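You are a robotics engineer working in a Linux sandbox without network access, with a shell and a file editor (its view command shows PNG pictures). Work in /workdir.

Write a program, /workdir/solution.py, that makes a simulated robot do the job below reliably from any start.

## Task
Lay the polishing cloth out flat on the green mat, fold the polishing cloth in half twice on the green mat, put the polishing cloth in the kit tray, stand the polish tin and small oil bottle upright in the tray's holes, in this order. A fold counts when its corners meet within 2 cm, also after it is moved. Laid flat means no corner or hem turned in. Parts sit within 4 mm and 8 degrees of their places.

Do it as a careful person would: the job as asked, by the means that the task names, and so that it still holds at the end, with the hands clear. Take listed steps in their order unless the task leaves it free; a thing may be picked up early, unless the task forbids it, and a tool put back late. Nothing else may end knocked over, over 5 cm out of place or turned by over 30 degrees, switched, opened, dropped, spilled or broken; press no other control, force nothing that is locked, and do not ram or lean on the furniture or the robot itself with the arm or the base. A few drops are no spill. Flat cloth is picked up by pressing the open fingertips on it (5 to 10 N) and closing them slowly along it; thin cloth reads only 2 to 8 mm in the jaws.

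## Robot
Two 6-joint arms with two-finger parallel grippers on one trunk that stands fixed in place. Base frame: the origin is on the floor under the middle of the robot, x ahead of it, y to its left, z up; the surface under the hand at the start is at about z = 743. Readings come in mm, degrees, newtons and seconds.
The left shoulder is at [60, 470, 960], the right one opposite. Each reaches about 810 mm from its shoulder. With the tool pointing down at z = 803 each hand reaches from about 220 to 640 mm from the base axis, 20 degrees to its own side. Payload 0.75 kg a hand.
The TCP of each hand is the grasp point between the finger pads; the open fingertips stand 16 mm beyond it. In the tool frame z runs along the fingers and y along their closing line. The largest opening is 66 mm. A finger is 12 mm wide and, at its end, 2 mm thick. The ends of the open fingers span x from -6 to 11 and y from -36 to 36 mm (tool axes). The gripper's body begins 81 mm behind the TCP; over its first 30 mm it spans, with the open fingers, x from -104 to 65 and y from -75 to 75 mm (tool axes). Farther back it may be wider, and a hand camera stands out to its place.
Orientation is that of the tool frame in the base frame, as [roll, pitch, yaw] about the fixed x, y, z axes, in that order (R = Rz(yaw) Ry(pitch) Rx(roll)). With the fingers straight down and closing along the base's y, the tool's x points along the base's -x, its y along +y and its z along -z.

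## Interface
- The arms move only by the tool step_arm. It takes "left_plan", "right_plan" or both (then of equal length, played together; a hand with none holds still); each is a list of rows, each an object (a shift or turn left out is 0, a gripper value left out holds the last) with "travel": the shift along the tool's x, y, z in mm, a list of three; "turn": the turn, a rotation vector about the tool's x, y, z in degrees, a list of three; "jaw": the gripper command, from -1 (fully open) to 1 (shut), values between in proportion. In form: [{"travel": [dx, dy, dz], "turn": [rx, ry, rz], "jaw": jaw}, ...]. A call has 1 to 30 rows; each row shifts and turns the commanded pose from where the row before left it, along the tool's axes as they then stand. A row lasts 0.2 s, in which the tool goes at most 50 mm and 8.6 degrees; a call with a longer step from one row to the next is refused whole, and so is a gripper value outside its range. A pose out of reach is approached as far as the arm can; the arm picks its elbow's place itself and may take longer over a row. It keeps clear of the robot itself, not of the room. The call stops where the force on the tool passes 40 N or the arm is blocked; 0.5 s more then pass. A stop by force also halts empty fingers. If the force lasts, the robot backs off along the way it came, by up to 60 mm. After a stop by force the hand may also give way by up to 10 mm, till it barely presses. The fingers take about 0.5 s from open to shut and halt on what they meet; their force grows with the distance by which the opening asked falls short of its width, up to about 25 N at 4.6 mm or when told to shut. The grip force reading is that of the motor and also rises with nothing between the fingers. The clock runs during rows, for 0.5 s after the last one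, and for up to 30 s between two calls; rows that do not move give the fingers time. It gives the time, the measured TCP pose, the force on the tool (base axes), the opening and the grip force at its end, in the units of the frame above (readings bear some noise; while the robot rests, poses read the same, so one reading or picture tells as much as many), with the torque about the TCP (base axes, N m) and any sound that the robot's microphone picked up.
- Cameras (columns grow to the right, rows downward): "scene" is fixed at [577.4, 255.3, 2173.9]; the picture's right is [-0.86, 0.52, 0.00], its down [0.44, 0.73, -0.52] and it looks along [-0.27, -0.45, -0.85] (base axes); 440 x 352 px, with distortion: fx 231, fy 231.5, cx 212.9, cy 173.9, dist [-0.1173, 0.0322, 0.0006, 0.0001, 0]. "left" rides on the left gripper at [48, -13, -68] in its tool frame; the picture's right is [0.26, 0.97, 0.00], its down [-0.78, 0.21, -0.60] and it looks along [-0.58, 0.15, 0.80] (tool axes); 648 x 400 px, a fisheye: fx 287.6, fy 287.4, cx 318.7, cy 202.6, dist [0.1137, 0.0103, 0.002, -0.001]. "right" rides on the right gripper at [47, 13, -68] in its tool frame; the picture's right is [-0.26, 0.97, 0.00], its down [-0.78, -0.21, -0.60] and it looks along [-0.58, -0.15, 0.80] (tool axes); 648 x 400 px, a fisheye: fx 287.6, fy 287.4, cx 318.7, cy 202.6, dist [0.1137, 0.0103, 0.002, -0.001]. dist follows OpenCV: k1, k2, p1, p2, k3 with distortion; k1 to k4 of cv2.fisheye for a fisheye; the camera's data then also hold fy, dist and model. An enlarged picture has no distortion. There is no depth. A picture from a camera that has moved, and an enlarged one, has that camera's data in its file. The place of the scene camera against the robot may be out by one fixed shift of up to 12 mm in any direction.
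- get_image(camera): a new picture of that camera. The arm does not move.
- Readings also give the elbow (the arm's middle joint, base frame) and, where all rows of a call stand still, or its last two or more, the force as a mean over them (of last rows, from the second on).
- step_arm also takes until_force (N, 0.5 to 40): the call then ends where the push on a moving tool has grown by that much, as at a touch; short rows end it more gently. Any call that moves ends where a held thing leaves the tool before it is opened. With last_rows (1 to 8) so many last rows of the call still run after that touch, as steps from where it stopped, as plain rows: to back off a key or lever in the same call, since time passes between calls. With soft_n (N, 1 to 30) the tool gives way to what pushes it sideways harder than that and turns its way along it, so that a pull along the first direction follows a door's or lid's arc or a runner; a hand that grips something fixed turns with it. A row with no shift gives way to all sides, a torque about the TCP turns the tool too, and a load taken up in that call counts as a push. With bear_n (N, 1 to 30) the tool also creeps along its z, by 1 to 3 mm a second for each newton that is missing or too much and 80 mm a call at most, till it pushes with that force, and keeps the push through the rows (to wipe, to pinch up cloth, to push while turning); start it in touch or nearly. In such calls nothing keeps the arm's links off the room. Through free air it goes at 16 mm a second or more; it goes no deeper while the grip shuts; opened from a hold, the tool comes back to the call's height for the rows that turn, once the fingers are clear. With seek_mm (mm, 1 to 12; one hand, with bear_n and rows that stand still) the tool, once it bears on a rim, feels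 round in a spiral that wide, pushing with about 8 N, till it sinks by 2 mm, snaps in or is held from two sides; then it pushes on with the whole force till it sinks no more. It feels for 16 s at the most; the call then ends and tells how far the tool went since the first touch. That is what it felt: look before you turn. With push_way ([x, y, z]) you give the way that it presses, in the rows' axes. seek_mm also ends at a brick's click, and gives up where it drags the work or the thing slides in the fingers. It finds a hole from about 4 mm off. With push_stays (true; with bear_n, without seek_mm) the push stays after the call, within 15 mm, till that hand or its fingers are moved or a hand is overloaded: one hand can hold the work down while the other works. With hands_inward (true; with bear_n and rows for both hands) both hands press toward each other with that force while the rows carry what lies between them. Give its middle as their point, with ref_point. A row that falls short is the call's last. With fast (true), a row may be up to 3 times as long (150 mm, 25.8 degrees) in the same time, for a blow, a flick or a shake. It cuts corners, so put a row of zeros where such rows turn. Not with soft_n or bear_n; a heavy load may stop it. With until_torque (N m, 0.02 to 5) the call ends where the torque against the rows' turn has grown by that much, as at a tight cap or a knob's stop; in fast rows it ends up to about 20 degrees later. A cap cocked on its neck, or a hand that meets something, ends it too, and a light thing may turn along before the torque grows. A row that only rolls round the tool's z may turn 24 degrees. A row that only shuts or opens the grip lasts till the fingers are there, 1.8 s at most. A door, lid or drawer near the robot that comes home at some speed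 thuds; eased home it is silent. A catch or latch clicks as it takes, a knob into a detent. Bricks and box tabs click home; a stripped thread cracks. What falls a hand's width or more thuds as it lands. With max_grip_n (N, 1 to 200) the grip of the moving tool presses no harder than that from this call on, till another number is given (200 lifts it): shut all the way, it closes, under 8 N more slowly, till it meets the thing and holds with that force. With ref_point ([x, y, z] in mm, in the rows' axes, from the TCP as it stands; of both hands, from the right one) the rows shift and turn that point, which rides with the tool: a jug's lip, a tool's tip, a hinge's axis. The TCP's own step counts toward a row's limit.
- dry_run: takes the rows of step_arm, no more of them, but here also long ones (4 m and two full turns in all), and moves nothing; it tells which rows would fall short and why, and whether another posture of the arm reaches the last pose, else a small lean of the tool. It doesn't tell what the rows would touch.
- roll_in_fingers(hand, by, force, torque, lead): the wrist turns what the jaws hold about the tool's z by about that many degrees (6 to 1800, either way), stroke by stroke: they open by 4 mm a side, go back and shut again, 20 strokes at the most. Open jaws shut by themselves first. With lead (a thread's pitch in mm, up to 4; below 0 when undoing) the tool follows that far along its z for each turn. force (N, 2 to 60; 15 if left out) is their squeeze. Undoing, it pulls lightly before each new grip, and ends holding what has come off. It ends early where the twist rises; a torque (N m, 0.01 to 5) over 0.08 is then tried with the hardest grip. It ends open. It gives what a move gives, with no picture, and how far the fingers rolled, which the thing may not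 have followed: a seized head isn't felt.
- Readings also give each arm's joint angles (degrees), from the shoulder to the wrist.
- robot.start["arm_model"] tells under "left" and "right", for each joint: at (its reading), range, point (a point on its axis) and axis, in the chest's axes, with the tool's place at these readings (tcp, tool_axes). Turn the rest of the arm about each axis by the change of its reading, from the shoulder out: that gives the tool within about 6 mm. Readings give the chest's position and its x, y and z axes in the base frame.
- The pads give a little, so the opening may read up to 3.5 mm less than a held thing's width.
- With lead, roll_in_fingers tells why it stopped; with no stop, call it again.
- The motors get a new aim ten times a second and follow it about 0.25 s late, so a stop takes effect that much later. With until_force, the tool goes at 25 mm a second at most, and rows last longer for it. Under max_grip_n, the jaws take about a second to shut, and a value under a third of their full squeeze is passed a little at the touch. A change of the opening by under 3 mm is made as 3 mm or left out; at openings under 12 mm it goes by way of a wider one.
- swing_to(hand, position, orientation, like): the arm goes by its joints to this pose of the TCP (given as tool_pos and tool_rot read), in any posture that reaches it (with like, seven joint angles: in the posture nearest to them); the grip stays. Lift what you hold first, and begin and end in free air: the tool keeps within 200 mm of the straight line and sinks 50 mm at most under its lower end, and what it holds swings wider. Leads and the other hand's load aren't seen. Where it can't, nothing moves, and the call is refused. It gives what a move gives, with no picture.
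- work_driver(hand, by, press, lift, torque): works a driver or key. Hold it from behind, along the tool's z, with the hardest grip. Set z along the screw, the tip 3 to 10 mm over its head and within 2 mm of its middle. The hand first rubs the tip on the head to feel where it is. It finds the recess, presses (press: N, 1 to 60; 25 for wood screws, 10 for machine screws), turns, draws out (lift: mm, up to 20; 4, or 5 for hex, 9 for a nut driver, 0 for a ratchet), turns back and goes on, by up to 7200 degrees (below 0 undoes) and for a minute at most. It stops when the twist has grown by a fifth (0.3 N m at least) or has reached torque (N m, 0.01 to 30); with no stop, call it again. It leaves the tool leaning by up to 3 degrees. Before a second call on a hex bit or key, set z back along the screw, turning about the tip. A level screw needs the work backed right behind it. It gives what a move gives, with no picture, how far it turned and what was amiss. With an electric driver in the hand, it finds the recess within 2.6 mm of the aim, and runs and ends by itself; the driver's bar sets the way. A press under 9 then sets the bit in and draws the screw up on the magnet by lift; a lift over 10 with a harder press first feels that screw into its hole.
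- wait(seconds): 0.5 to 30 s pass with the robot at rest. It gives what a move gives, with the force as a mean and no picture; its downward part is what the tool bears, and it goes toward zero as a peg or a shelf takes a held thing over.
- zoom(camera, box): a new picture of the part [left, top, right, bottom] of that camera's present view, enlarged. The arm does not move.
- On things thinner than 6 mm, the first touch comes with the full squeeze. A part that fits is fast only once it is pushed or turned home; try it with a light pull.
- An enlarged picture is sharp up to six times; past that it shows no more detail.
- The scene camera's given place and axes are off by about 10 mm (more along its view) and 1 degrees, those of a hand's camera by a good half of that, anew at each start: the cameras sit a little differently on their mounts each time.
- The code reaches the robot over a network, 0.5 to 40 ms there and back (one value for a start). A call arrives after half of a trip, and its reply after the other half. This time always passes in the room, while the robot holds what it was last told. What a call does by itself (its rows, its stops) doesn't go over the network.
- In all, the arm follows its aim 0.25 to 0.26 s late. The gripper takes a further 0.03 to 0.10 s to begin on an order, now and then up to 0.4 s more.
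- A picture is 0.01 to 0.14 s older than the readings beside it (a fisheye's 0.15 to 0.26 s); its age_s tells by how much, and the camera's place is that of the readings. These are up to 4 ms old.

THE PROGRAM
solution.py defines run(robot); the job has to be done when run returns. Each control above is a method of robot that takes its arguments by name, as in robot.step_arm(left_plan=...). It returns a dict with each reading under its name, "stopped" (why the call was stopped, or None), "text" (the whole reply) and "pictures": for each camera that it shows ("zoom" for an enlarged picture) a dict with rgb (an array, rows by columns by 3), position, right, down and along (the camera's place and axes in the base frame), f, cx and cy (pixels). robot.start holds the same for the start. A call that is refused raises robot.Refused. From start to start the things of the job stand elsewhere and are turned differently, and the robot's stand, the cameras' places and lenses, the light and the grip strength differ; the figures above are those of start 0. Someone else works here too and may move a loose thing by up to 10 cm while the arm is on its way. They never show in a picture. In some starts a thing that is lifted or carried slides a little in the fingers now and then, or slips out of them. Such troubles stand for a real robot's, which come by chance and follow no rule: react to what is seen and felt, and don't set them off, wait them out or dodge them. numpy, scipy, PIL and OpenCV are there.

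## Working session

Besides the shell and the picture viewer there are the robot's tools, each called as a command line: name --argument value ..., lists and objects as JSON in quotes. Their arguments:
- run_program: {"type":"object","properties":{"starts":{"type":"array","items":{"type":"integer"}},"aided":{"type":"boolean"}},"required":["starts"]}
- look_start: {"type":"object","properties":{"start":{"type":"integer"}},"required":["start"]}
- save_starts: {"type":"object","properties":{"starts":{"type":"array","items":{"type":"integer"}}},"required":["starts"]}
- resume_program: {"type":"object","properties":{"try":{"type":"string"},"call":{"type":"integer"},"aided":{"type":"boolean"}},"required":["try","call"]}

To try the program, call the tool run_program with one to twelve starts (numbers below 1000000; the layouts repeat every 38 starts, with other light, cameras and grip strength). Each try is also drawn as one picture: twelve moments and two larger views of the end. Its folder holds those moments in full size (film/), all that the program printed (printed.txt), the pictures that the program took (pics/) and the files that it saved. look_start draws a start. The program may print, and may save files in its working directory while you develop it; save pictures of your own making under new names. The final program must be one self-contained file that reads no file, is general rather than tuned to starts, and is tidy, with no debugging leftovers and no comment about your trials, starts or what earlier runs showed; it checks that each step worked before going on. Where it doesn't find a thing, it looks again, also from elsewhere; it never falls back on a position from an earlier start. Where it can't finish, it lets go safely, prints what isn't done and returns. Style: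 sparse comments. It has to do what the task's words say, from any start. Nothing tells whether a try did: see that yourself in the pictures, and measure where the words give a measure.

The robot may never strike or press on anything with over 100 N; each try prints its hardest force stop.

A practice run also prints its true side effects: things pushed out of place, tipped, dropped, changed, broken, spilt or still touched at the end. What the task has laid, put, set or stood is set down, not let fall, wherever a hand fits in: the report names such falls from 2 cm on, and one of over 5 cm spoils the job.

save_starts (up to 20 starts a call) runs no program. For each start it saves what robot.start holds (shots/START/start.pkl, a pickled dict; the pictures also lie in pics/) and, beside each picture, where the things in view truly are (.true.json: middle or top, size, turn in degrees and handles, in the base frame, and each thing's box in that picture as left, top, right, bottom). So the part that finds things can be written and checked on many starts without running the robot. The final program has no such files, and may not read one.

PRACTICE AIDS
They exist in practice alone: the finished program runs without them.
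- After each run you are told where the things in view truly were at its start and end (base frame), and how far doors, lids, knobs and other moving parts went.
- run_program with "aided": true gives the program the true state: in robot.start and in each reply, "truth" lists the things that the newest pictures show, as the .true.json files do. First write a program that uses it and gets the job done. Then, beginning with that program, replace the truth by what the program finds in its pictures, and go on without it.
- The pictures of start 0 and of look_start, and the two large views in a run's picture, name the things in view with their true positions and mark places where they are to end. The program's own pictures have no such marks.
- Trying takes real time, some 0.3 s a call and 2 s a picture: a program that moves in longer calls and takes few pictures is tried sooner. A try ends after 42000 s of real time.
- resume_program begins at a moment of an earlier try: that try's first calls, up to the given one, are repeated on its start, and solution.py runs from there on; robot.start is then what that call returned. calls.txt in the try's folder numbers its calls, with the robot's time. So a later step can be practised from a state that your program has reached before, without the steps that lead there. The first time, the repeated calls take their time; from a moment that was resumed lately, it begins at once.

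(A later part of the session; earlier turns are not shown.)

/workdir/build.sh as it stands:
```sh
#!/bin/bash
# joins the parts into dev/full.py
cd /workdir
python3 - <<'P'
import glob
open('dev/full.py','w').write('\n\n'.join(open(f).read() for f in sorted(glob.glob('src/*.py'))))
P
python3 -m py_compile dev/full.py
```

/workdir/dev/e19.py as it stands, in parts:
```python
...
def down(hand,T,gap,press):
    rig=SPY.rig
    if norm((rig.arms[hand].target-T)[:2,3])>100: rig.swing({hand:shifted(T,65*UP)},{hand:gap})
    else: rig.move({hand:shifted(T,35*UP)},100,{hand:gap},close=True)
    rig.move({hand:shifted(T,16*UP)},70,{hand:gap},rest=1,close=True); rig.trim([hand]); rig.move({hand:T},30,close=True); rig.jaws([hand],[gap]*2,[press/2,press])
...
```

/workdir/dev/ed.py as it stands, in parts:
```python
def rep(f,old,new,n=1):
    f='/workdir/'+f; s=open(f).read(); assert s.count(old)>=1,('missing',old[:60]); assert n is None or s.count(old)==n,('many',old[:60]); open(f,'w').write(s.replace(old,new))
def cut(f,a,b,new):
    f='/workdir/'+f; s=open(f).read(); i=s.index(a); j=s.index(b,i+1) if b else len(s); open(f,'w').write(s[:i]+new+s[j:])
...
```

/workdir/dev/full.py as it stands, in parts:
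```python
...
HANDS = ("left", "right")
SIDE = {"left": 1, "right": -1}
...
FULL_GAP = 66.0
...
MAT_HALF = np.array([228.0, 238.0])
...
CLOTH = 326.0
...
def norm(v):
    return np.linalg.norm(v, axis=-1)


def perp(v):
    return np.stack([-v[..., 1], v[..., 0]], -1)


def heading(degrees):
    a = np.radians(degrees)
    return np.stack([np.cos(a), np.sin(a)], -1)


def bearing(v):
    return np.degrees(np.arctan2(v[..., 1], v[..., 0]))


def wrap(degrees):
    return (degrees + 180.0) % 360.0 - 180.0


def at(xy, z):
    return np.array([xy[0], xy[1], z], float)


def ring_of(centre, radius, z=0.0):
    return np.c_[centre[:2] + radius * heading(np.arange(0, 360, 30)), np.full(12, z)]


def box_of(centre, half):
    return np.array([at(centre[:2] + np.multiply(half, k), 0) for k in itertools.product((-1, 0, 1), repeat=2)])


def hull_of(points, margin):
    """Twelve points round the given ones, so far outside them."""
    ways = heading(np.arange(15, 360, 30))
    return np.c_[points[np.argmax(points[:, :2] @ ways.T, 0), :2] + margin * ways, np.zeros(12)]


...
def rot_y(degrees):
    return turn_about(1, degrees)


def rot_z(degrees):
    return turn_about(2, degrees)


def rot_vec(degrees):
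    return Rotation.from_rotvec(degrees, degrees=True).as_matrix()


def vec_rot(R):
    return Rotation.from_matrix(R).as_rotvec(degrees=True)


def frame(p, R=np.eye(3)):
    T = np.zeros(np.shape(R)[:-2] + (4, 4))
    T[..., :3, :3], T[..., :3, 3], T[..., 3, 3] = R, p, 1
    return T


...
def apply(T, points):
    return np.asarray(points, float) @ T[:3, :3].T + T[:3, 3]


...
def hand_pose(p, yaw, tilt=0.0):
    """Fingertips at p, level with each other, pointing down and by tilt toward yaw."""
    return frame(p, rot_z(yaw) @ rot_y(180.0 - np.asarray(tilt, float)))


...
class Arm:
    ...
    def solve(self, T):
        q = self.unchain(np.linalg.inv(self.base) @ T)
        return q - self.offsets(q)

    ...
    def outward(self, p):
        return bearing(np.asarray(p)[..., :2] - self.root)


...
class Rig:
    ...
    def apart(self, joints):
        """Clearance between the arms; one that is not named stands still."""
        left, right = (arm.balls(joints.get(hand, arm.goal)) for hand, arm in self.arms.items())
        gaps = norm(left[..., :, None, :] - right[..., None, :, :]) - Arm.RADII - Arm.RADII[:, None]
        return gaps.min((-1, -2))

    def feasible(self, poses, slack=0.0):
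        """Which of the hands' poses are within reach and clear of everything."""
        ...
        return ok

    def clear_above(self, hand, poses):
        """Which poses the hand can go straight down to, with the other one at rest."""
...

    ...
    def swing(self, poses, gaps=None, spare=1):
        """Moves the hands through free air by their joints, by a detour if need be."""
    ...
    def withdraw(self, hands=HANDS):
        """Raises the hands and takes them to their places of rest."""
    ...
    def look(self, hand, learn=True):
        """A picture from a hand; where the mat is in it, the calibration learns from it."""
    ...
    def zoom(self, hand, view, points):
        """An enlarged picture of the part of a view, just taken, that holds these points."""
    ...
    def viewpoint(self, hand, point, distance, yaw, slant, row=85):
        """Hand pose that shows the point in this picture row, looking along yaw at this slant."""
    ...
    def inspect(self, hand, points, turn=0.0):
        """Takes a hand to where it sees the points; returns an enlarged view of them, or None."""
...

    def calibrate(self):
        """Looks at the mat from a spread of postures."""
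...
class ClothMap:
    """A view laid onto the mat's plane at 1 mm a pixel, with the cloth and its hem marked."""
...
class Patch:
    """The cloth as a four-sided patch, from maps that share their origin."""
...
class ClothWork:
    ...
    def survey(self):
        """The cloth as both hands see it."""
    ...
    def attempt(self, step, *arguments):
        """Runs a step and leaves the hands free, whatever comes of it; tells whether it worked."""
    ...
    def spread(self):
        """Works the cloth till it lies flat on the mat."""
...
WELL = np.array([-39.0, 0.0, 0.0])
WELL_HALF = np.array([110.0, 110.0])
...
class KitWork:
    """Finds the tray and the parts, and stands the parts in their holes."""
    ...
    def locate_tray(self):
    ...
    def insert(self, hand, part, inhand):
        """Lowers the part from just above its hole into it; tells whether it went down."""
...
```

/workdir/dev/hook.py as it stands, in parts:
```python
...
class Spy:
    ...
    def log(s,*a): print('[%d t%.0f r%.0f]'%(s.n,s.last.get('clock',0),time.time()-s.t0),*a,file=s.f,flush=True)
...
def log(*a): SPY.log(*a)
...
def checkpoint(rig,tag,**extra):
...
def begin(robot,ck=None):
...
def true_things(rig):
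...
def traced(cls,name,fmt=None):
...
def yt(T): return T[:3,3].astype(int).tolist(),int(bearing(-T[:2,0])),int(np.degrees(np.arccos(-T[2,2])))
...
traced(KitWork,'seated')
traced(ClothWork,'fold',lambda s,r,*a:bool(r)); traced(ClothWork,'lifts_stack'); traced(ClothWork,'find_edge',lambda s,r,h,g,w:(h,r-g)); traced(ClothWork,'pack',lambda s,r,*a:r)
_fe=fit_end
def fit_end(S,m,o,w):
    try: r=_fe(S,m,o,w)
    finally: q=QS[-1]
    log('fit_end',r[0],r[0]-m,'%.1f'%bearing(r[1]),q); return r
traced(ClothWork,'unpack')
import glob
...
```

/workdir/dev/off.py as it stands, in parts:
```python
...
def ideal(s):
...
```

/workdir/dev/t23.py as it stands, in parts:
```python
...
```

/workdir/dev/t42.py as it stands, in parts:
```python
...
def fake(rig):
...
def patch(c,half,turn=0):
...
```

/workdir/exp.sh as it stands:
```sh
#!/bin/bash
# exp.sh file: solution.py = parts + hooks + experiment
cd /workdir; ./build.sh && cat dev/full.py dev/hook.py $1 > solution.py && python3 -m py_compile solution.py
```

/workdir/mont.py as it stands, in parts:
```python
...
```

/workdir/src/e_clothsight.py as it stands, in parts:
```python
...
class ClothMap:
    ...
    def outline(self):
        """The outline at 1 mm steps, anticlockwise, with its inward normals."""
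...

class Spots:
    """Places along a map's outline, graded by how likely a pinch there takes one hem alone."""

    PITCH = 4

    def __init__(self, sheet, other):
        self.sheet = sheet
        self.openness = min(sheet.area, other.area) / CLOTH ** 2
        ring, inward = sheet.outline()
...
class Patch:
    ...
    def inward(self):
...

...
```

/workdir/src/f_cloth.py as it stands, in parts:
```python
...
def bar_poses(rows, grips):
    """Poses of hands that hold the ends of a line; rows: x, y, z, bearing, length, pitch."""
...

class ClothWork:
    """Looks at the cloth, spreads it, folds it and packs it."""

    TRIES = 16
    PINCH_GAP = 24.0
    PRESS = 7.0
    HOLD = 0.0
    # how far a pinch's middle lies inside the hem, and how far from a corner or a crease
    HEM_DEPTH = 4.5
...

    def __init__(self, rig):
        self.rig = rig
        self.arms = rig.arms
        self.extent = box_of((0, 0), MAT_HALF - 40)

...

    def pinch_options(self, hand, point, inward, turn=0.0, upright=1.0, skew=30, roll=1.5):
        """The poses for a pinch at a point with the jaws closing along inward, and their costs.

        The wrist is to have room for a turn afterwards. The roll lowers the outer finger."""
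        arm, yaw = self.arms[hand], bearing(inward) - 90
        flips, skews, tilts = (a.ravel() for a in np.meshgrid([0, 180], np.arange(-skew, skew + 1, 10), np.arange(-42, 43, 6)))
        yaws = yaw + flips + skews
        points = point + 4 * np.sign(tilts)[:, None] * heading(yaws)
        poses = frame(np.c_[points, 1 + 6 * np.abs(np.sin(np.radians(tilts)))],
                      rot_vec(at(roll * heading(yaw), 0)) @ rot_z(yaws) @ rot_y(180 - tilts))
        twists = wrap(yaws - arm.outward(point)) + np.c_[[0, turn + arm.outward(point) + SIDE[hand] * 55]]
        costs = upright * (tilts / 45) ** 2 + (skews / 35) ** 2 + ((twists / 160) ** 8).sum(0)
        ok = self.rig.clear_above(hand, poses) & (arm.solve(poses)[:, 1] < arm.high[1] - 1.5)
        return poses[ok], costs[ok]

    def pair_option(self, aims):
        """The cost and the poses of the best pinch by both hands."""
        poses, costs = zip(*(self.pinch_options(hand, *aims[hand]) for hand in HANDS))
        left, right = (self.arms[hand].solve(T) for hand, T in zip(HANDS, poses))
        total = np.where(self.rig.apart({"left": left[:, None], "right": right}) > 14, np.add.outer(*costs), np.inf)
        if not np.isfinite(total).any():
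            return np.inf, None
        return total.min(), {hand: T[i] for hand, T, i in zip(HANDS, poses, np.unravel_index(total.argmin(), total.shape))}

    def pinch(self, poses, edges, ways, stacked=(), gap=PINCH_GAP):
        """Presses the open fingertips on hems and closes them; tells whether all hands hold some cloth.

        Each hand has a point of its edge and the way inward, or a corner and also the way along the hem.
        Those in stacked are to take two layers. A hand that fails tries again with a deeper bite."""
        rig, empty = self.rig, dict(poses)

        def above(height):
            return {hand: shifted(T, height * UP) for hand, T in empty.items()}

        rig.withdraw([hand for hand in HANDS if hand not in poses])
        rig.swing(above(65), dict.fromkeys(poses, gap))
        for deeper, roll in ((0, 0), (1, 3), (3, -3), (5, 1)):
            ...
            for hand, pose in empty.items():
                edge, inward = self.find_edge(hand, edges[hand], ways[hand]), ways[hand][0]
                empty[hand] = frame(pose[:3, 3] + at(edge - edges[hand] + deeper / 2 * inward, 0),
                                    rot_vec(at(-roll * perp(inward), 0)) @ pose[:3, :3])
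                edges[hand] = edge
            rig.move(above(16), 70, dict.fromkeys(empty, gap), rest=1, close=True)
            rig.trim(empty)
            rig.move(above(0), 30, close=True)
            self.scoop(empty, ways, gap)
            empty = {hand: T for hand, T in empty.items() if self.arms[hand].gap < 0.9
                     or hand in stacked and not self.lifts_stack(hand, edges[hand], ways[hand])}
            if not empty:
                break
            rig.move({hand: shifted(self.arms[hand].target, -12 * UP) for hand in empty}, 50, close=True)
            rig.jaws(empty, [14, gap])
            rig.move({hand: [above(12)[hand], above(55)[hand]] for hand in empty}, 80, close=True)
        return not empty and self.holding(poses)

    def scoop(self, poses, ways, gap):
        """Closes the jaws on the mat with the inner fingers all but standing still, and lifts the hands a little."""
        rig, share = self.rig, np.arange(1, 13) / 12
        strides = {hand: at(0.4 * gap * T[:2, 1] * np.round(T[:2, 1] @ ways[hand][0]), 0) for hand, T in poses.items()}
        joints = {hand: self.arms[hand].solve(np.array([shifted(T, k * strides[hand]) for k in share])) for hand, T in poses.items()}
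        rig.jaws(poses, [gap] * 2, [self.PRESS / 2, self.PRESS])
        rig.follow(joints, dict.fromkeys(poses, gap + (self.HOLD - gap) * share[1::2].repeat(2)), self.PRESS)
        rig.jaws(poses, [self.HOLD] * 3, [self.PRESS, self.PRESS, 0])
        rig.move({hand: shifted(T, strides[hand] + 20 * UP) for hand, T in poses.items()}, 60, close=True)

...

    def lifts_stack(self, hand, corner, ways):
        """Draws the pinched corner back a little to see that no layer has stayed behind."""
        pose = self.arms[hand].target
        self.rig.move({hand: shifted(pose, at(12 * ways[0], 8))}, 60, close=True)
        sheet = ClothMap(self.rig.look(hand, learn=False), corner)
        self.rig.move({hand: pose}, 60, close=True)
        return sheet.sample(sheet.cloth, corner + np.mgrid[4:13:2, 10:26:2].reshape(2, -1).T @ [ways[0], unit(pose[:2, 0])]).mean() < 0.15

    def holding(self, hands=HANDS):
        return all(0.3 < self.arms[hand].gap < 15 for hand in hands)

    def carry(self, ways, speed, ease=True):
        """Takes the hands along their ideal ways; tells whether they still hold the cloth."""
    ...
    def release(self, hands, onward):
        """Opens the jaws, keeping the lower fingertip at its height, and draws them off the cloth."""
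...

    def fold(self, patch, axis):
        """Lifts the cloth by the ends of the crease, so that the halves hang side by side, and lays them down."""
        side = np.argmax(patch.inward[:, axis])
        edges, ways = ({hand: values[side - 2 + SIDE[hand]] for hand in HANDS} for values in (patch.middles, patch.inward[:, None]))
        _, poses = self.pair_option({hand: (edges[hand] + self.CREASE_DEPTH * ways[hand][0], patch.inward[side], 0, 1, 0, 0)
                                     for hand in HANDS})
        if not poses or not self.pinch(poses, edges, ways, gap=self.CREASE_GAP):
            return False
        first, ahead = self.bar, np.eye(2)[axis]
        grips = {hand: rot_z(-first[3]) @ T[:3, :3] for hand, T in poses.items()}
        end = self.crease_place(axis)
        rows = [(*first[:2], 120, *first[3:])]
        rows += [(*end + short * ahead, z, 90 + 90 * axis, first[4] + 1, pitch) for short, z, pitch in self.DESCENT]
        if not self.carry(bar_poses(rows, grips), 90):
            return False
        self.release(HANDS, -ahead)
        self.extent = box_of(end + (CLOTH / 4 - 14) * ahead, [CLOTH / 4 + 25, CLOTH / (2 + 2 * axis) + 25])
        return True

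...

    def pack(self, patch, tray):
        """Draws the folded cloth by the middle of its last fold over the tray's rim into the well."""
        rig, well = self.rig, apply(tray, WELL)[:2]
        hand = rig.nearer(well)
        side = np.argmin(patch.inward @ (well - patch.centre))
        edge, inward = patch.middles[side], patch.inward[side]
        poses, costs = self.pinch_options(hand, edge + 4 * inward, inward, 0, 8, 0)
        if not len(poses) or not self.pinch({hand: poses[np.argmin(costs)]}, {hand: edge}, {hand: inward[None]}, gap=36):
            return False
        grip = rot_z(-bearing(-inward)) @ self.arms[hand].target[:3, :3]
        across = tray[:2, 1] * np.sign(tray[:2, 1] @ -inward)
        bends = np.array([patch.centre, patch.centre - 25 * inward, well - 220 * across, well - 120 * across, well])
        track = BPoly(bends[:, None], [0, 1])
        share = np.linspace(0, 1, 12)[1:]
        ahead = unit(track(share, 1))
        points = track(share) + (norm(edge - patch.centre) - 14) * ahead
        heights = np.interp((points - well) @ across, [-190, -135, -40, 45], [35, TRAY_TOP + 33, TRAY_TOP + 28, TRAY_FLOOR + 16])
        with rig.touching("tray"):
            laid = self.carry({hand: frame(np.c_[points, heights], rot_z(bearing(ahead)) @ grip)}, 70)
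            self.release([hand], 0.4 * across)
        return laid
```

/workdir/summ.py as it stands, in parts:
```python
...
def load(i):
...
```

View /workdir/pics/a.png

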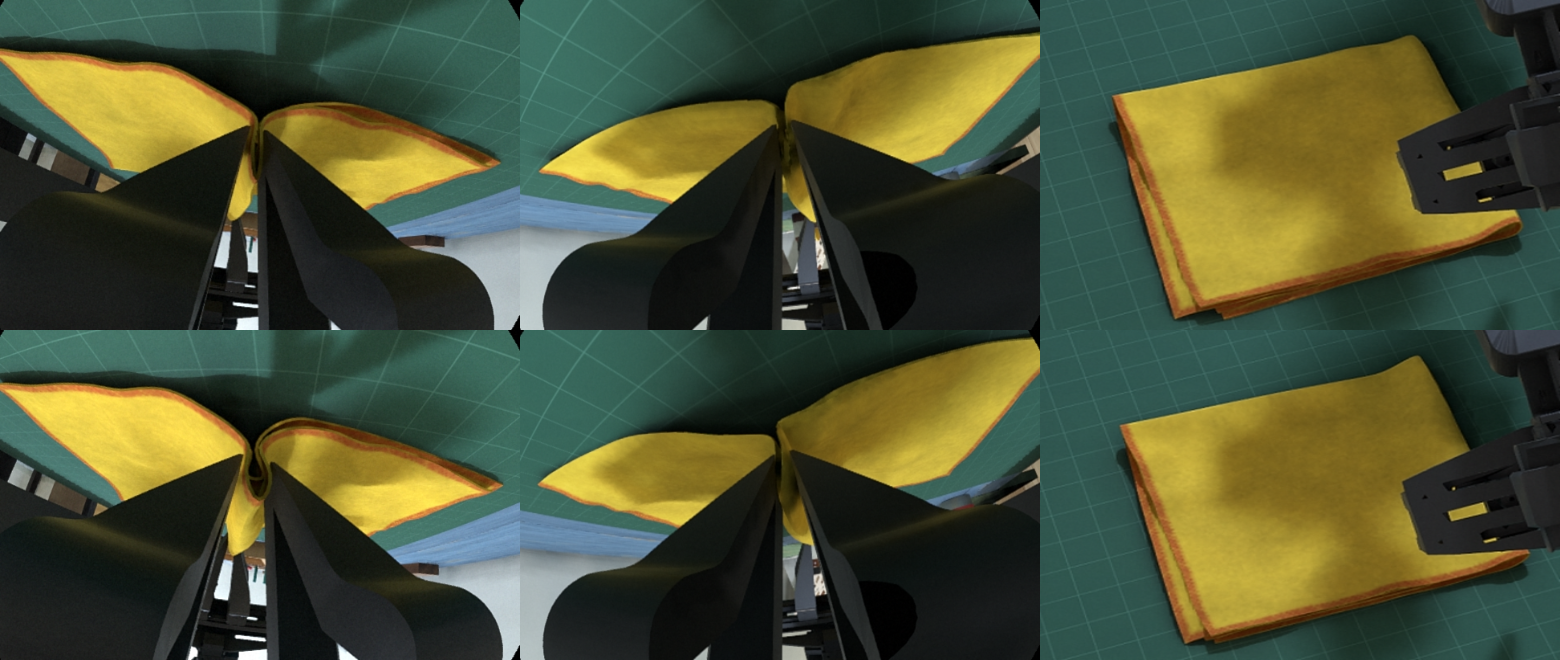

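```bash
cd /workdir; python3 - <<'E'
import pickle,glob,numpy as np,cv2,json
for d in sorted(glob.glob('shots/*'),key=lambda d:int(d.split('/')[1]))[:38:2]:
    s=pickle.load(open(d+'/start.pkl','rb')); p=s['pictures']['scene']
    print(d[6:],np.round(p['position']),p['rgb'].shape[:2],round(p['f']),np.round(p['along'],2),s['pictures']['left']['rgb'].shape[:2],round(s['pictures']['left']['f']))
print(cv2.imread(glob.glob('runs/066_start10/s/*.png')[0]).shape)
E
tail -2 runs/066_start10/calls.txt | cut -c1-300; ls runs/066_start10/pics | tail -4; cat runs/066_start10/pics/*zoom*.json | head -c 700
```

```text
0 [ 577.  255. 2174.] (352, 440) 231 [-0.27 -0.45 -0.85] (400, 648) 288
2 [ 483.  297. 2208.] (352, 440) 229 [-0.25 -0.44 -0.86] (400, 648) 288
4 [ 576.  631. 1769.] (352, 440) 283 [-0.26 -0.67 -0.7 ] (400, 648) 288
6 [  634. -1177.  2293.] (352, 440) 241 [-0.45  0.32 -0.84] (400, 648) 288
8 [ 705.  323. 2032.] (352, 440) 210 [-0.4  -0.38 -0.84] (400, 648) 288
10 [ 494.  660. 1768.] (352, 440) 266 [-0.25 -0.65 -0.72] (400, 648) 288
12 [ 638.  608. 1763.] (352, 440) 280 [-0.32 -0.64 -0.7 ] (400, 648) 288
14 [ 667.  154. 2113.] (352, 440) 215 [-0.45 -0.27 -0.85] (400, 648) 288
16 [ 706.  163. 2122.] (352, 440) 258 [-0.53 -0.22 -0.82] (400, 648) 288
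18 [ 820.  596. 2015.] (352, 440) 289 [-0.37 -0.58 -0.73] (400, 648) 288
20 [ 706.   99. 2232.] (352, 440) 218 [-0.44 -0.16 -0.88] (400, 648) 288
22 [  716. -1255.  2189.] (352, 440) 233 [-0.5   0.32 -0.81] (400, 648) 288
24 [ 592.  171. 2163.] (352, 440) 218 [-0.39 -0.33 -0.86] (400, 648) 288
26 [  560. -1158.  2314.] (352, 440) 235 [-0.43  0.31 -0.85] (400, 648) 288
28 [ 608.    4. 2279.] (352, 440) 238 [-0.45 -0.16 -0.88] (400, 648) 288
30 [ 692.  252. 2050.] (352, 440) 225 [-0.5  -0.24 -0.83] (400, 648) 288
32 [ 176.  365. 2254.] (352, 440) 246 [-0.1  -0.48 -0.87] (400, 648) 288
34 [-426. 1342. 1315.] (352, 440) 262 [ 0.27 -0.92 -0.28] (400, 648) 288
36 [  717. -2113.  1978.] (352, 440) 277 [-0.53  0.67 -0.52] (400, 648) 288
(351, 440, 3)
102 170.3 s get_image
103 170.3 s zoom
126_scene.json
126_scene.png
127_zoom.json
127_zoom.png
{"position": [380.0, -121.4, 1121.3], "right": [-0.9876, 0.1564, -0.0128], "down": [0.1218, 0.8156, 0.5656], "along": [0.0989, 0.557, -0.8246], "f": 554.4, "cx": 300.3, "cy": 535.4, "age_s": 0.2}{"position": [493.6, 659.7, 1767.5], "right": [-0.9319, 0.3628, 0.0], "down": [0.2594, 0.6663, -0.6991], "along": [-0.2536, -0.6515, -0.715], "f": 1987.3, "cx": 468.6, "cy": -224.2, "age_s": 0.104}
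```

```bash
cd /workdir; ls runs | grep -v start10 | tail -24 | tr '\n' ' '; for r in runs/04[1-9]* runs/05[0-24-9]*; do case $r in *start10) continue;; esac; echo $r; grep -h "patch\|snap" $r/log.txt | cut -c1-200; done; cat dev/t59.py
```

```text
038_start28 038_start7 039_start0 039_start11 039_start20 039_start21 039_start26 039_start28 039_start3 040_start0 040_start11 040_start20 040_start21 040_start26 040_start28 040_start3 053_start0 053_start11 053_start2 053_start20 053_start25 053_start26 053_start28 053_start3 # close-ups of corners 1 and 3 of flats: t59 runs
from off import *
from t23 import rect
import re
ims=[];lab=[];s=4;H=26
for run in sorted(sum([glob.glob('/workdir/runs/'+p) for p in sys.argv[1].split(',')],[])):
    run=os.path.basename(run); F=files(run,'zoom')
    for l in open('/workdir/runs/%s/log.txt'%run):
        m=re.match(r'\[(\d+) .*\] patch u([\d.]+)',l)
        if m and float(m[2])<float(sys.argv[2]):
            n=int(m[1]); V=[load(f) for f in [f for f in F if int(os.path.basename(f)[:4])<=n][-2:]]; T=truth(V[1])
            if T is None: continue
            for k in (1,3):
                t=T[k]; v=min(V,key=lambda v:norm(v.pose[:3,3]-t)); im=rect(v,t[0]-H,t[0]+H,t[1]-H,t[1]+H,2,s); cv2.circle(im,(H*s,H*s),3,(255,0,0),-1)
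                ims.append(im); lab.append('%s/%d z%d %d %d'%(run[9:],n,t[2],norm(t-T[0]),norm(t-T[2])))
show(ims,8,2*H*s,2*H*s,lab); print(len(ims))
```

```bash
cd /workdir; cat dev/t54.py; cat dev/t42.py | head -30; cat dev/off.py; cat dev/ed.py; python3 - <<'E'
import json,glob,collections
c=collections.defaultdict(list)
for n in range(38):
    for f in glob.glob(f'shots/{n}/pics/*.true.json'):
        T=json.load(open(f)); T=T if isinstance(T,list) else T.get('things',T)
        m=[t for t in T if t['name']=='green mat']
        if m: c[tuple(m[0]['top'][:2])].append(n); break
for k in sorted(c): print(k,c[k])
E
```

```text
# hang fold dry test
from t42 import *
for s in (7,21,18,10,0,1,25,26,3):
    o=[]
    for axis,dx,turn in ((1,0,0),(1,-15,0),(1,15,6),(1,0,-6)):
        rig=ideal(s); W=ClothWork(fake(rig)); r=[]; _p,_r=W.pinch,W.release
        W.pinch=lambda P,*a,**k:(r.extend(sum([yt(T) for T in P.values()],())),_p(P,*a,**k))[1]
        W.release=lambda H,*a:(r.extend(['p%d'%np.degrees(np.arcsin(rig.arms[h].target[axis,2])) for h in H]),_r(H,*a))
        W.lifts_stack=lambda *a:True; W.find_edge=lambda h,g,w:g; rig.look=lambda *a,**k:None
        P=patch(W.crease_place(0)+[67+dx,0],[81,163],turn) if axis else patch(W.place+[dx,0],[163,163],turn)
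        try: r.append('ok' if W.fold(P,axis) else 'NO')
        except Failure as e: r.append(str(e)[:12])
        o.append(' '.join(map(str,r)))
    print(s,' | '.join(o))
# kinematic dry test of the folds on all layouts
from off import *
def fake(rig):
    rig.log=[]
    def send(joints,gaps=None,**k):
        J={h:np.array(r) for h,r in joints.items()}
        rig.log.append((rig.apart(J).min(),max((q[:,1]-rig.arms[h].high[1]-2).max() for h,q in J.items())))
        for h,r in joints.items():
            a=rig.arms[h]; a.command=r[-1]; a.joints=a.goal.copy()
            if gaps and h in gaps: a.gap=max(2,np.ravel(gaps[h])[-1])
        return False
    rig.send=send; return rig
def patch(c,half,turn=0):
    P=Patch.__new__(Patch); P.corners=c+np.array([[-1,-1],[1,-1],[1,1],[-1,1]])*half@rot_z(turn)[:2,:2].T; P.centre=np.array(c); P.sides=norm(np.roll(P.corners,-1,0)-P.corners); P.middles=(P.corners+np.roll(P.corners,-1,0))/2; return P
def lean(T): return (-T[:2,2]*57).round().astype(int).tolist()
if __name__=='__main__':
  seen=set()
  for s in range(38):
    rig=ideal(s)
    if not rig or tuple(rig.mat) in seen: continue
    seen.add(tuple(rig.mat)); W=ClothWork(fake(rig)); o=[]
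    _p,_r=W.pinch,W.release
    W.pinch=lambda P,*a,**k:(o.append(('P',[(int(norm(T[:2,3]-rig.arms[h].root)),*yt(T)) for h,T in P.items()])),_p(P,*a,**k))[1]
    W.release=lambda H,*a:(o.append(('R',[lean(rig.arms[h].target) for h in H])),_r(H,*a))
    try:
        W.find_edge=lambda h,g,w:g; W.lifts_stack=lambda *a:True; rig.look=lambda *a,**k:None; full.ClothMap=lambda *a:None; full.fit_end=lambda S,m,o,w:(m,o)
        o.append(W.fold(patch(W.place,[163,163]),0)); rig.withdraw()
        o.append(W.fold(patch(W.extent.mean(0)[:2],[81,163]),1,['right'])); rig.withdraw()
        o.append(W.pack(patch(W.extent.mean(0)[:2],[81,81]),frame([-40,-385,0])))
    except Failure as e: o.append(e)
import sys,glob,pickle,os,time
sys.path.insert(0,'/workdir'); sys.path.insert(0,'/workdir/dev')
from full import *
from mont import mont
np.set_printoptions(precision=2,suppress=True,linewidth=190)
def load(f):
    f=f[:-4]; d=pickle.load(open(f+'.pkl','rb')); p=dict(d['p']); p['rgb']=cv2.imread(f+'.png')[...,::-1].copy()
    v=View(p,d['pose'],d['cast']); v.meta=d; v.name=f.split('/')[-3].replace('start','')+'/'+f.split('/')[-1]; return v
def meta(f): return pickle.load(open(f[:-4]+'.pkl','rb'))
def files(pat,kind=None,fn=None):
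    return [f for f in sorted(glob.glob('/workdir/runs/'+pat+'/v/*.pkl')) if (kind is None or meta(f)['kind']==kind) and (fn is None or fn in meta(f)['stack'])]
def truth(v,name='polishing cloth',key='own_corners'):
    for t in v.meta['truth'] or []:
        if t['name']==name and key in t:
            x=np.array(t[key]); return x-v.meta['mat'] if x.ndim and x.shape[-1]==3 else x
def line(im,v,a,b,col,n=60):
    for u in v.project(np.linspace(a,b,n)): cv2.circle(im,(int(u[0]),int(u[1])),1,col,-1)
def show(ims,cols,w,h,labels=None,name='a'): cv2.imwrite('/workdir/pics/%s.png'%name,mont(ims,cols,w,h,labels))
def sends(run):
    f=open('/workdir/runs/%s/send.pkl'%run,'rb'); o=[]
    while 1:
        try: o.append(pickle.load(f))
        except EOFError: return o
import types,full
_m=types.ModuleType('devmod'); sys.modules['devmod']=_m; _m.__dict__.update(full.__dict__)
def rig_of(run,k=-1):
    f=sorted(glob.glob('/workdir/runs/%s/ck_*.pkl'%run),key=lambda f:int(f.split('_')[-1][:-4]))[k]
    r=Rig.__new__(Rig); r.__dict__.update(pickle.load(open(f,'rb'))[0])
    for a in r.arms.values():
        if not hasattr(a,'low'): a.low=np.maximum(a.limits[:,0]+4,[-120,-30,32,-100,14,-168]); a.high=np.minimum(a.limits[:,1]-2,[120,70,165,100,124,168])
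    return r
def yt(T): return int(bearing(-T[:2,0])),int(np.degrees(np.arccos(-T[2,2])))
import json
def ideal(s):
    st=pickle.load(open('/workdir/shots/%d/start.pkl'%s,'rb')); rig=Rig(types.SimpleNamespace(start=st)); T={}
    for f in glob.glob('/workdir/shots/%d/pics/*.true.json'%s):
        for t in json.load(open(f))['things']: T.setdefault(t['name'],{}).update(t)
    if 'green mat' not in T: return None
    mat=np.array(T['green mat']['top']); rig.mat=mat
    for a in rig.arms.values(): a.base=frame(-mat); a.goal=a.solve(a.home)
    for n in('polish tin','small oil bottle'):
        if n in T: t=T[n]; rig.things[n]=((np.array(t['centre'])-mat)[:2],np.array(t['size'][:2])/2,t['foot_top_z'][1]-743)
    rig.things['tray']=(np.array([-40,-385.]),np.array([155,116.]),27); return rig
def rep(f,old,new,n=1):
    f='/workdir/'+f; s=open(f).read(); assert s.count(old)>=1,('missing',old[:60]); assert n is None or s.count(old)==n,('many',old[:60]); open(f,'w').write(s.replace(old,new))
def cut(f,a,b,new):
    f='/workdir/'+f; s=open(f).read(); i=s.index(a); j=s.index(b,i+1) if b else len(s); open(f,'w').write(s[:i]+new+s[j:])
def add(f,new): open('/workdir/'+f,'a').write(new)
(393.0, -69.0) [7, 13]
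(393.0, -19.0) [10, 14, 22, 23, 24]
(393.0, 31.0) [11, 15]
(393.0, 81.0) [1, 17, 19, 30, 31]
(393.0, 131.0) [26]
(443.0, -69.0) [21, 32, 35]
(443.0, -19.0) [28, 37]
(443.0, 31.0) [2, 8, 9, 12, 16, 27]
(443.0, 81.0) [20, 36]
(443.0, 131.0) [3, 6]
(493.0, -19.0) [0, 4, 5, 33, 34]
(493.0, 81.0) [25]
(543.0, -69.0) [18]
```

```bash
cd /workdir; cat > dev/t60.py <<'E'
from t42 import *
rig=ideal(10); rig.things={}; m=rig.mat[:2]
def ok(c,b,half,tilt):
    P={}
    for h in HANDS:
        p=c-m+SIDE[h]*half*heading(b); T=hand_pose(at(p,4),b+90+90*SIDE[h],tilt)
        if not (rig.clear_above(h,T) and rig.arms[h].solve(T)[1]<rig.arms[h].high[1]-1.5): return False
        P[h]=rig.arms[h].solve(T)
    return rig.apart(P)>14
for half,tilt in((66,36),(66,30),(150,20),(150,35)):
  print('half',half,'tilt',tilt)
  for x in (330,370,410,450,490,530):
    o=[]
    for y in (-80,-40,0,40,80,120,160):
        B=[b for b in range(0,181,5) if ok(np.array([x,y]),b,half,tilt)]
        o.append('%3d-%3d'%(min(B),max(B)) if B else '   -   ')
    print(x,*o,sep='  ')
E
cd dev; python3 t60.py
```

```text
half 66 tilt 36
330   85-100   85-100   80-100   80- 95   80- 95   80- 95   75- 95
370   80-155   75-145   40-140   35-105   25-100   25-100   25-100
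410   70-145   70-105   70-110   75-110   35-110   30-105   25- 95
450   75-115   65-110   70-110   70-115   65-105   45- 95   40- 85
490   85-120   75-115   70-110   65-105   60- 95   55- 85   50- 70
530   95-110   90-105   80-100   75- 90   70- 85   65- 70     -   
half 66 tilt 30
330   75-105   80-100   80-100   80-100   75-105   60-105   60-100
370   75-160   75-150   35-145   30-105   20-105   10-110   25-105
410   70-145   70-140   70-110   40-110   35-110   25-105   30- 90
450   75-135   65-130   60-120   50-115   45-105   40- 95   40- 80
490   85-120   80-115   70-110   65-100   60- 95   50- 80     -   
530  100-110   90-105   80-100   75- 90   70- 80     -        -   
half 150 tilt 20
330   80-105   80-105   75-105   75-100   75-100   75-105   75-105
370   75-125   75-125   70-110   55-105   55-105   55-110   55-110
410   65-140   65-135   50-130   45-115   40-115   35-110   35-105
450   70-130   65-125   60-120   55-115   50-110   45-105   40- 95
490   80-120   70-115   65-115   65-110   60-100   55- 95   55- 85
530   85-110   80-110   75-105   70-100   70- 95   65- 85   65- 75
half 150 tilt 35
330   85-100   85- 95   85- 95   85- 95   80- 95   85- 95   85-100
370   80-105   80-100   80-100   80-100   75-100   80-100   80-105
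410   75-105   75-110   75-105   70-105   75-105   75-105   75-110
450   70-110   70-110   70-110   70-110   70-110   70-105   50-100
490   75-115   75-115   70-110   65-105   65-105   65-100   60- 95
530   85-110   80-105   75-105   75-100   70- 95   70- 90   70- 85
```

```bash
cd /workdir; for r in 064 065 066 057 056; do grep -h "jaws" runs/${r}_start10/log.txt | sed 's/array//g' | cut -c1-200; done; grep -h "jaws\|pinch\|patch" runs/053_start3/log.txt | sed 's/array//g' | cut -c1-200 | tail -8
```

```text
[62 t92 r8] jaws [('l', ([-1.9,  2.2,  0. ]), ([-5.,  2., 11.]), 30.8, 0.1), ('r', ([-0.2, -0.4,  1.5]), ([-3., -1., 10.]), 30.9, 0.0)]
[64 t104 r51] jaws [('l', ([-0.6,  1.2,  0.4]), ([-3.,  3.,  7.]), 1.9, 32.8), ('r', ([ 2.4, -0.3,  1.8]), ([ 0., -0.,  4.]), 1.9, 33.2)]
[85 t145 r15] jaws [('l', ([ 1. , -0.9,  1.8]), ([-8.,  5.,  8.]), 59.5, 0.1), ('r', ([2.8, 1.4, 2.3]), ([-3., -3.,  8.]), 59.8, 0.0)]
[89 t156 r73] jaws [('l', ([-0.4,  0.6,  0.5]), ([-4.,  2.,  1.]), 5.2, 0.7), ('r', ([-0.4,  0.4,  0.3]), ([-1., -0.,  0.]), 5.2, 1.0)]
[85 t144 r14] jaws [('l', ([-0.2, -0.2,  1.6]), ([-8.,  5.,  9.]), 59.5, 0.1), ('r', ([2.4, 2.6, 2.3]), ([-2., -3.,  8.]), 59.8, 0.0)]
[87 t149 r34] jaws [('l', ([-3.2, -3.2,  1.7]), ([-7.,  4.,  6.]), 10.5, 17.6), ('r', ([0.8, 3.8, 2.9]), ([-5., -2.,  4.]), 5.0, 1.4)]
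[65 t95 r10] jaws [('l', ([-0.4,  2. , -0.8]), ([-2.,  2.,  6.]), 31.0, 0.1), ('r', ([-0.2,  0.1,  0.4]), ([-3., -1.,  8.]), 31.0, 0.4)]
[67 t102 r33] jaws [('l', ([-1.1,  1.6, -0.9]), ([1., 1., 6.]), 2.9, 2.8), ('r', ([-0.1, -1.2,  0.4]), ([-4., -2.,  7.]), 2.9, 1.3)]
[65 t95 r10] jaws [('l', ([ 0.9,  1.3, -1. ]), ([0., 0., 8.]), 31.0, 0.1), ('r', ([0.7, 0.8, 0.4]), ([-0.,  1.,  8.]), 31.0, 0.1)]
[67 t102 r38] jaws [('l', ([-0.6,  1. , -0.8]), ([-2.,  2.,  5.]), 3.3, 0.3), ('r', ([0.7, 0.1, 0.4]), ([1., 1., 8.]), 4.3, 0.1)]
[38 t41 r41] patch u16.33 [ 97. 283. 123. 189.] b [18.  5. 25. 32.] r28 s50 a0.21 [17. 12. 46. 75.] [[-126, 58, 1], [-55, -16, 1], [45, -121, 1], [-124, -1, 5]] 0.21
[45 t51 r60] jaws [('l', ([-1.8,  0.8, -0.7]), ([-2.,  4., 13.]), 24.2), ('r', ([1. , 1.1, 2.1]), ([-5., -5., 13.]), 24.0)]
[47 t55 r85] jaws [('l', ([-0.1, -2.1,  0.4]), ([-4.,  5.,  3.]), 1.5), ('r', ([ 3.8, -0.5,  2.6]), ([-2., -4.,  4.]), 1.8)]
[48 t56 r90] pinch (True, [1.5, 1.8], [('l', [-119, -9, 1], -90, 1), ('r', [52, -115, 2], 48, 18)], 'W11')
[64 t93 r225] patch u0.72 [322. 318. 325. 324.] b [3. 2. 2. 8.] r5 s5 a0.98 [ 98. 100. 100.  99.] [[183, 110, 1], [179, -209, 1], [-144, -215, 1], [-134, 93, 1]] 0.98
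[82 t118 r256] jaws [('l', ([ 1.4,  0.4, -0.2]), ([-0.,  2.,  5.]), 0.0)]
[92 t129 r280] jaws [('l', ([0. , 0. , 0.2]), ([0., 3., 8.]), 0.0)]
[102 t138 r299] jaws [('l', ([-0. , -0.8,  0.1]), ([-0., -2., 10.]), 0.0)]
```

```bash
cd /workdir/dev; python3 t59.py '053*,040*' 0.9
```

```text
26
```

View /workdir/pics/a.png

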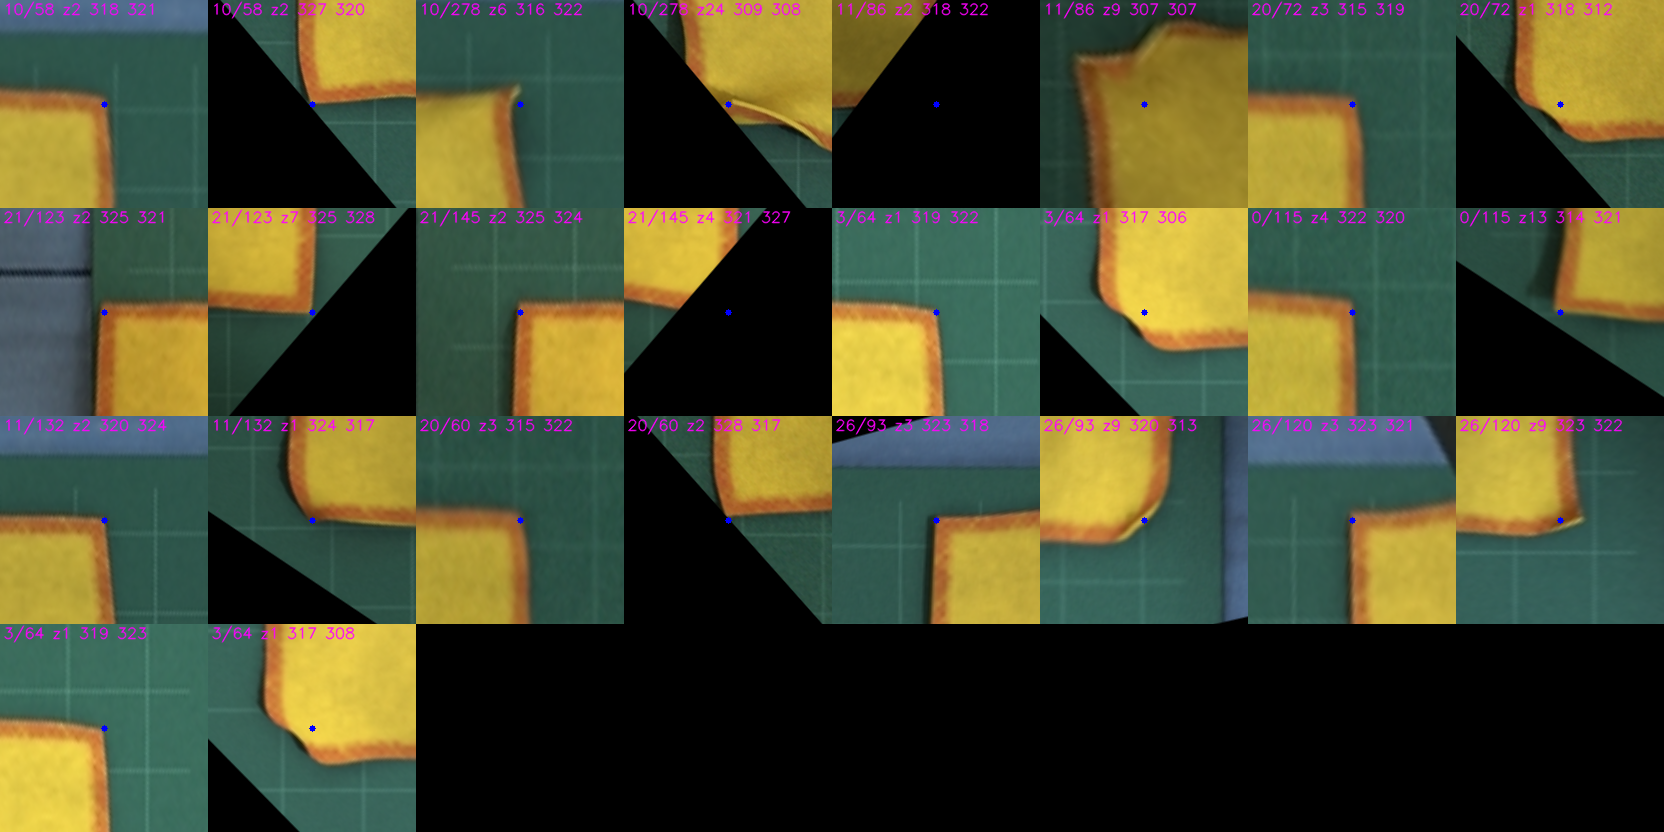

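```bash
cd /workdir; cp src/f_cloth.py old/f_cloth_063.py; cp src/e_clothsight.py old/e_clothsight_063.py; python3 - <<'E'
import sys; sys.path.insert(0,'dev')
from ed import *
f='src/f_cloth.py'
cut(f,'class ClothWork:','    def __init__(self, rig):','''class Fold:
    """How a fold is made: jaw gaps before and after the pinch, each hand's tilt over the cloth, and where it ends."""

    def __init__(self, gap, hold, tilts, size, place, ahead):
        self.gap, self.hold, self.tilts = gap, hold, dict(zip(HANDS, tilts))
        self.size, self.place, self.ahead = CLOTH * np.array(size), place, heading(ahead)
        self.outline = box_of((0, 0), self.size / 2)[:, :2] @ [self.ahead, perp(self.ahead)]


FOLDS = (Fold(31, 0, (0, 24), (0.5, 1), (-10, -45), 90), Fold(60, 5.2, (36, 36), (0.5, 0.5), (0, -45), 40))


class ClothWork:
    """Looks at the cloth, spreads it, folds it and packs it."""

    TRIES = 16
    PINCH_GAP = 24.0
    # how far a pinch's middle lies inside the hem, and how far from a corner
    HEM_DEPTH = 4.5
    CREASE_DEPTH = 10.0
    EAR = 28.0
    # the way of a crease that is laid down: distance from its place, height
    DESCENT = [(175, 172), (140, 125), (45, 30), (0, 11)]

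''')
cut(f,'    def pinch_options(','    def pair_option','''    def pinch_options(self, hand, point, inward, turn=0.0, tilt=None):
        """The poses for a pinch at a point with the jaws closing along inward, and their costs.

        The wrist is to have room for a turn afterwards. With a tilt asked for, the jaws keep square and level."""
        arm, yaw = self.arms[hand], bearing(inward) - 90
        skew, roll, leeway = (30, 1.5, 45) if tilt is None else (0, 0, 15)
        flips, skews, tilts = (a.ravel() for a in np.meshgrid([1, -1], np.arange(-skew, skew + 1, 10), np.arange(-42, 43, 6)))
        yaws = yaw + 90 * (1 - flips) + skews
        points = point + 4 * np.sign(tilts)[:, None] * heading(yaws)
        poses = frame(np.c_[points, 1 + 6 * np.abs(np.sin(np.radians(tilts)))],
                      rot_vec(at(roll * heading(yaw), 0)) @ rot_z(yaws) @ rot_y(180 - tilts))
        twists = wrap(yaws - arm.outward(point)) + np.c_[[0, turn + arm.outward(point) + SIDE[hand] * 55]]
        costs = ((flips * tilts - (tilt or 0)) / leeway) ** 2 + (skews / 35) ** 2 + ((twists / 160) ** 8).sum(0)
        ok = self.rig.clear_above(hand, poses) & (arm.solve(poses)[:, 1] < arm.high[1] - 1.5)
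        return poses[ok], costs[ok]

''')
rep(f,'def pinch(self, poses, edges, ways, stacked=(), gap=PINCH_GAP):','def pinch(self, poses, edges, ways, gap=PINCH_GAP, hold=0.0, press=7.0):')
rep(f,'Those in stacked are to take two layers. A hand','A hand')
rep(f,'self.scoop(empty, ways, gap)','self.scoop(empty, ways, gap, hold, press)')
rep(f,''' < 0.9
                     or hand in stacked and not self.lifts_stack(hand, edges[hand], ways[hand])}''',' < 0.9}')
rep(f,'def scoop(self, poses, ways, gap):','def scoop(self, poses, ways, gap, hold, press):')
rep(f,'self.PRESS','press',None); rep(f,'self.HOLD','hold',None)
cut(f,'    def lifts_stack','    def holding','')
cut(f,'    def fold(self','    def pack(','''    def fold(self, patch, fold):
        """Lifts the cloth by the ends of the crease, so that the halves hang side by side, and lays them down."""
        side = np.argmax(patch.inward[:, 0])
        edges, ways = ({hand: values[side - 2 + SIDE[hand]] for hand in HANDS} for values in (patch.middles, patch.inward[:, None]))
        _, poses = self.pair_option({hand: (edges[hand] + self.CREASE_DEPTH * ways[hand][0], patch.inward[side],
                                            bearing(fold.ahead), SIDE[hand] * fold.tilts[hand]) for hand in HANDS})
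        if not poses or not self.pinch(poses, edges, ways, fold.gap, fold.hold, 3.5):
            return False
        first = self.bar
        grips = {hand: rot_z(-first[3]) @ T[:3, :3] for hand, T in poses.items()}
        free = MAT_HALF - 12 - fold.outline.max(0)
        centre = np.clip(self.rig.front + fold.place, -free, free)
        rows = [(*first[:2], 120, *first[3:])]
        rows += [(*centre + (short - CLOTH / 4 + 16) * fold.ahead, z, bearing(fold.ahead) + 90, first[4] + 1, -35)
                 for short, z in self.DESCENT]
        if not self.carry(bar_poses(rows[:2], grips), 90) or not self.carry(bar_poses(rows[2:], grips), 60):
            return False
        self.release(HANDS, -fold.ahead)
        self.extent = hull_of(centre + fold.outline, 20)
        return True

''')
rep(f,'edge + 4 * inward, inward, 0, 8, 0)','edge + 4 * inward, inward, 50, 0)')
cut('src/e_clothsight.py','def fit_end','class Spots','')
h='dev/hook.py'
rep(h," traced(ClothWork,'lifts_stack');","")
cut(h,'_fe=fit_end',"traced(ClothWork,'unpack')",'')
E
./build.sh; cat > dev/t54.py <<'E'
# hang fold dry test
from t42 import *
for s in (7,10,1,26,21,2,3,0,25,18):
    o=[]
    for dx,turn in ((0,0),(-10,5),(10,-5))[:int(sys.argv[1])]:
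        rig=ideal(s); W=ClothWork(fake(rig)); r=[]; _p,_r,_s=W.pinch,W.release,rig.steer
        W.pinch=lambda P,*a,**k:(r.extend(['%d/%d'%(yt(T)[0],np.degrees(np.arcsin(-T[2,0]))) for T in P.values()]),_p(P,*a,**k))[1]
        def steer(ways):
            out=_s(ways); e=[int(norm(vec_rot(np.reshape(ways[h],(-1,4,4))[-1,:3,:3].T@out[h][-1,:3,:3]))) for h in out]
            if max(e)>10: r.append('L'+','.join(map(str,e)))
            return out
        rig.steer=steer
        W.find_edge=lambda h,g,w:g; rig.look=lambda *a,**k:None
        try:
            r.append('ok' if W.fold(patch(W.place+[dx,0],[163,163],turn),FOLDS[0]) else 'NO'); rig.withdraw()
            r.append('ok' if W.fold(patch(W.extent.mean(0)[:2]+[dx,0],[165,80],turn),FOLDS[1]) else 'NO'); rig.withdraw()
            r.append('ok' if W.pack(patch(W.extent.mean(0)[:2]+[dx,0],[85,81],bearing(FOLDS[1].ahead)+turn),frame([-40,-385,0])) else 'NO'); rig.withdraw()
        except Failure as e: r.append(str(e)[:12])
        o.append(' '.join(map(str,r)))
    print(s,' | '.join(o))
E
cd dev; python3 t54.py 1
```

```text
7 -90/0 90/24 L5,40 L42,26 L11,0 ok -90/36 90/36 L18,0 ok -50/0 ok
10 -90/0 90/24 L5,40 L42,26 L11,0 ok -90/36 90/36 L18,0 ok -50/0 ok
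1 -90/0 90/24 L5,40 L42,26 L11,0 ok -90/36 90/29 L10,28 L18,17 ok -50/0 ok
26 -90/0 90/24 L5,48 L35,25 L24,0 ok -90/36 90/29 L10,28 L18,17 ok -50/0 ok
21 -90/0 90/24 L5,46 L42,26 L11,0 ok -90/36 90/36 L18,0 ok -50/0 ok
2 -90/0 90/24 L5,40 L42,26 L11,0 ok -90/36 90/36 L10,11 L18,5 ok -50/0 ok
3 -90/0 90/24 L5,48 L35,39 L24,18 ok -90/36 90/29 L10,28 L18,17 ok -50/0 ok
0 -90/0 90/24 L5,48 L46,30 L11,0 ok -90/36 90/36 L18,0 ok 40/0 ok
25 -90/0 90/24 L5,48 L46,35 L11,18 ok -90/36 90/29 L10,28 L18,17 ok 40/0 ok
18 -90/0 -90/-24 L8,86 L49,49 L11,0 ok -90/36 90/36 L13,0 ok 40/0 ok
```

```bash
cd /workdir; cat >> dev/hook.py <<'E'
def peek(rig,hand,point,yaw,slant,dist=200,half=45):
    arm=rig.arms[hand]; point=at(point,3)
    for dy in (0,10,-10,20,-20,30,-30):
        for row in (90,60,120):
            T=rig.viewpoint(hand,point,dist,yaw+dy,slant,row)
            if rig.feasible({hand:T}) and T[2,3]>28:
                rig.swing({hand:T},{hand:FULL_GAP}); return rig.zoom(hand,rig.look(hand),np.vstack([ring_of(point,half,z) for z in(0,15)]))
    log('nopeek',yaw,slant)
E
cat > dev/e20.py <<'E'
@guarded
def run(robot):
    global SNAP
    SNAP=False
    rig=begin(robot); rig.calibrate(); true_things(rig); W=ClothWork(rig); W.TRIES=7; K=KitWork(rig); K.tray=frame([-40,-385,0])
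    P=W.spread(); checkpoint(rig,'flat',P=P); SNAP=True
    if not W.attempt(W.fold,P,FOLDS[0]): return
    P=W.survey(); checkpoint(rig,'strip',P=P)
    if not W.attempt(W.fold,P,FOLDS[1]): return
    P=W.survey(); c=P.corners[np.argmax(P.corners[:,1])]; rig.withdraw(['right'])
    peek(rig,'left',c-[0,10],-70,25,220); peek(rig,'left',c-[0,10],-60,62); rig.withdraw()
    K.locate_tray(); checkpoint(rig,'packet',P=P,tray=K.tray)
    if P.area<.3*CLOTH**2 and W.attempt(W.pack,P,K.tray):
        well=apply(K.tray,WELL); P=Patch([ClothMap(rig.inspect('right',box_of(well,WELL_HALF)),well)]); checkpoint(rig,'packed',P=P,tray=K.tray)
E
./exp.sh dev/e20.py
```

```text
(no output)
```

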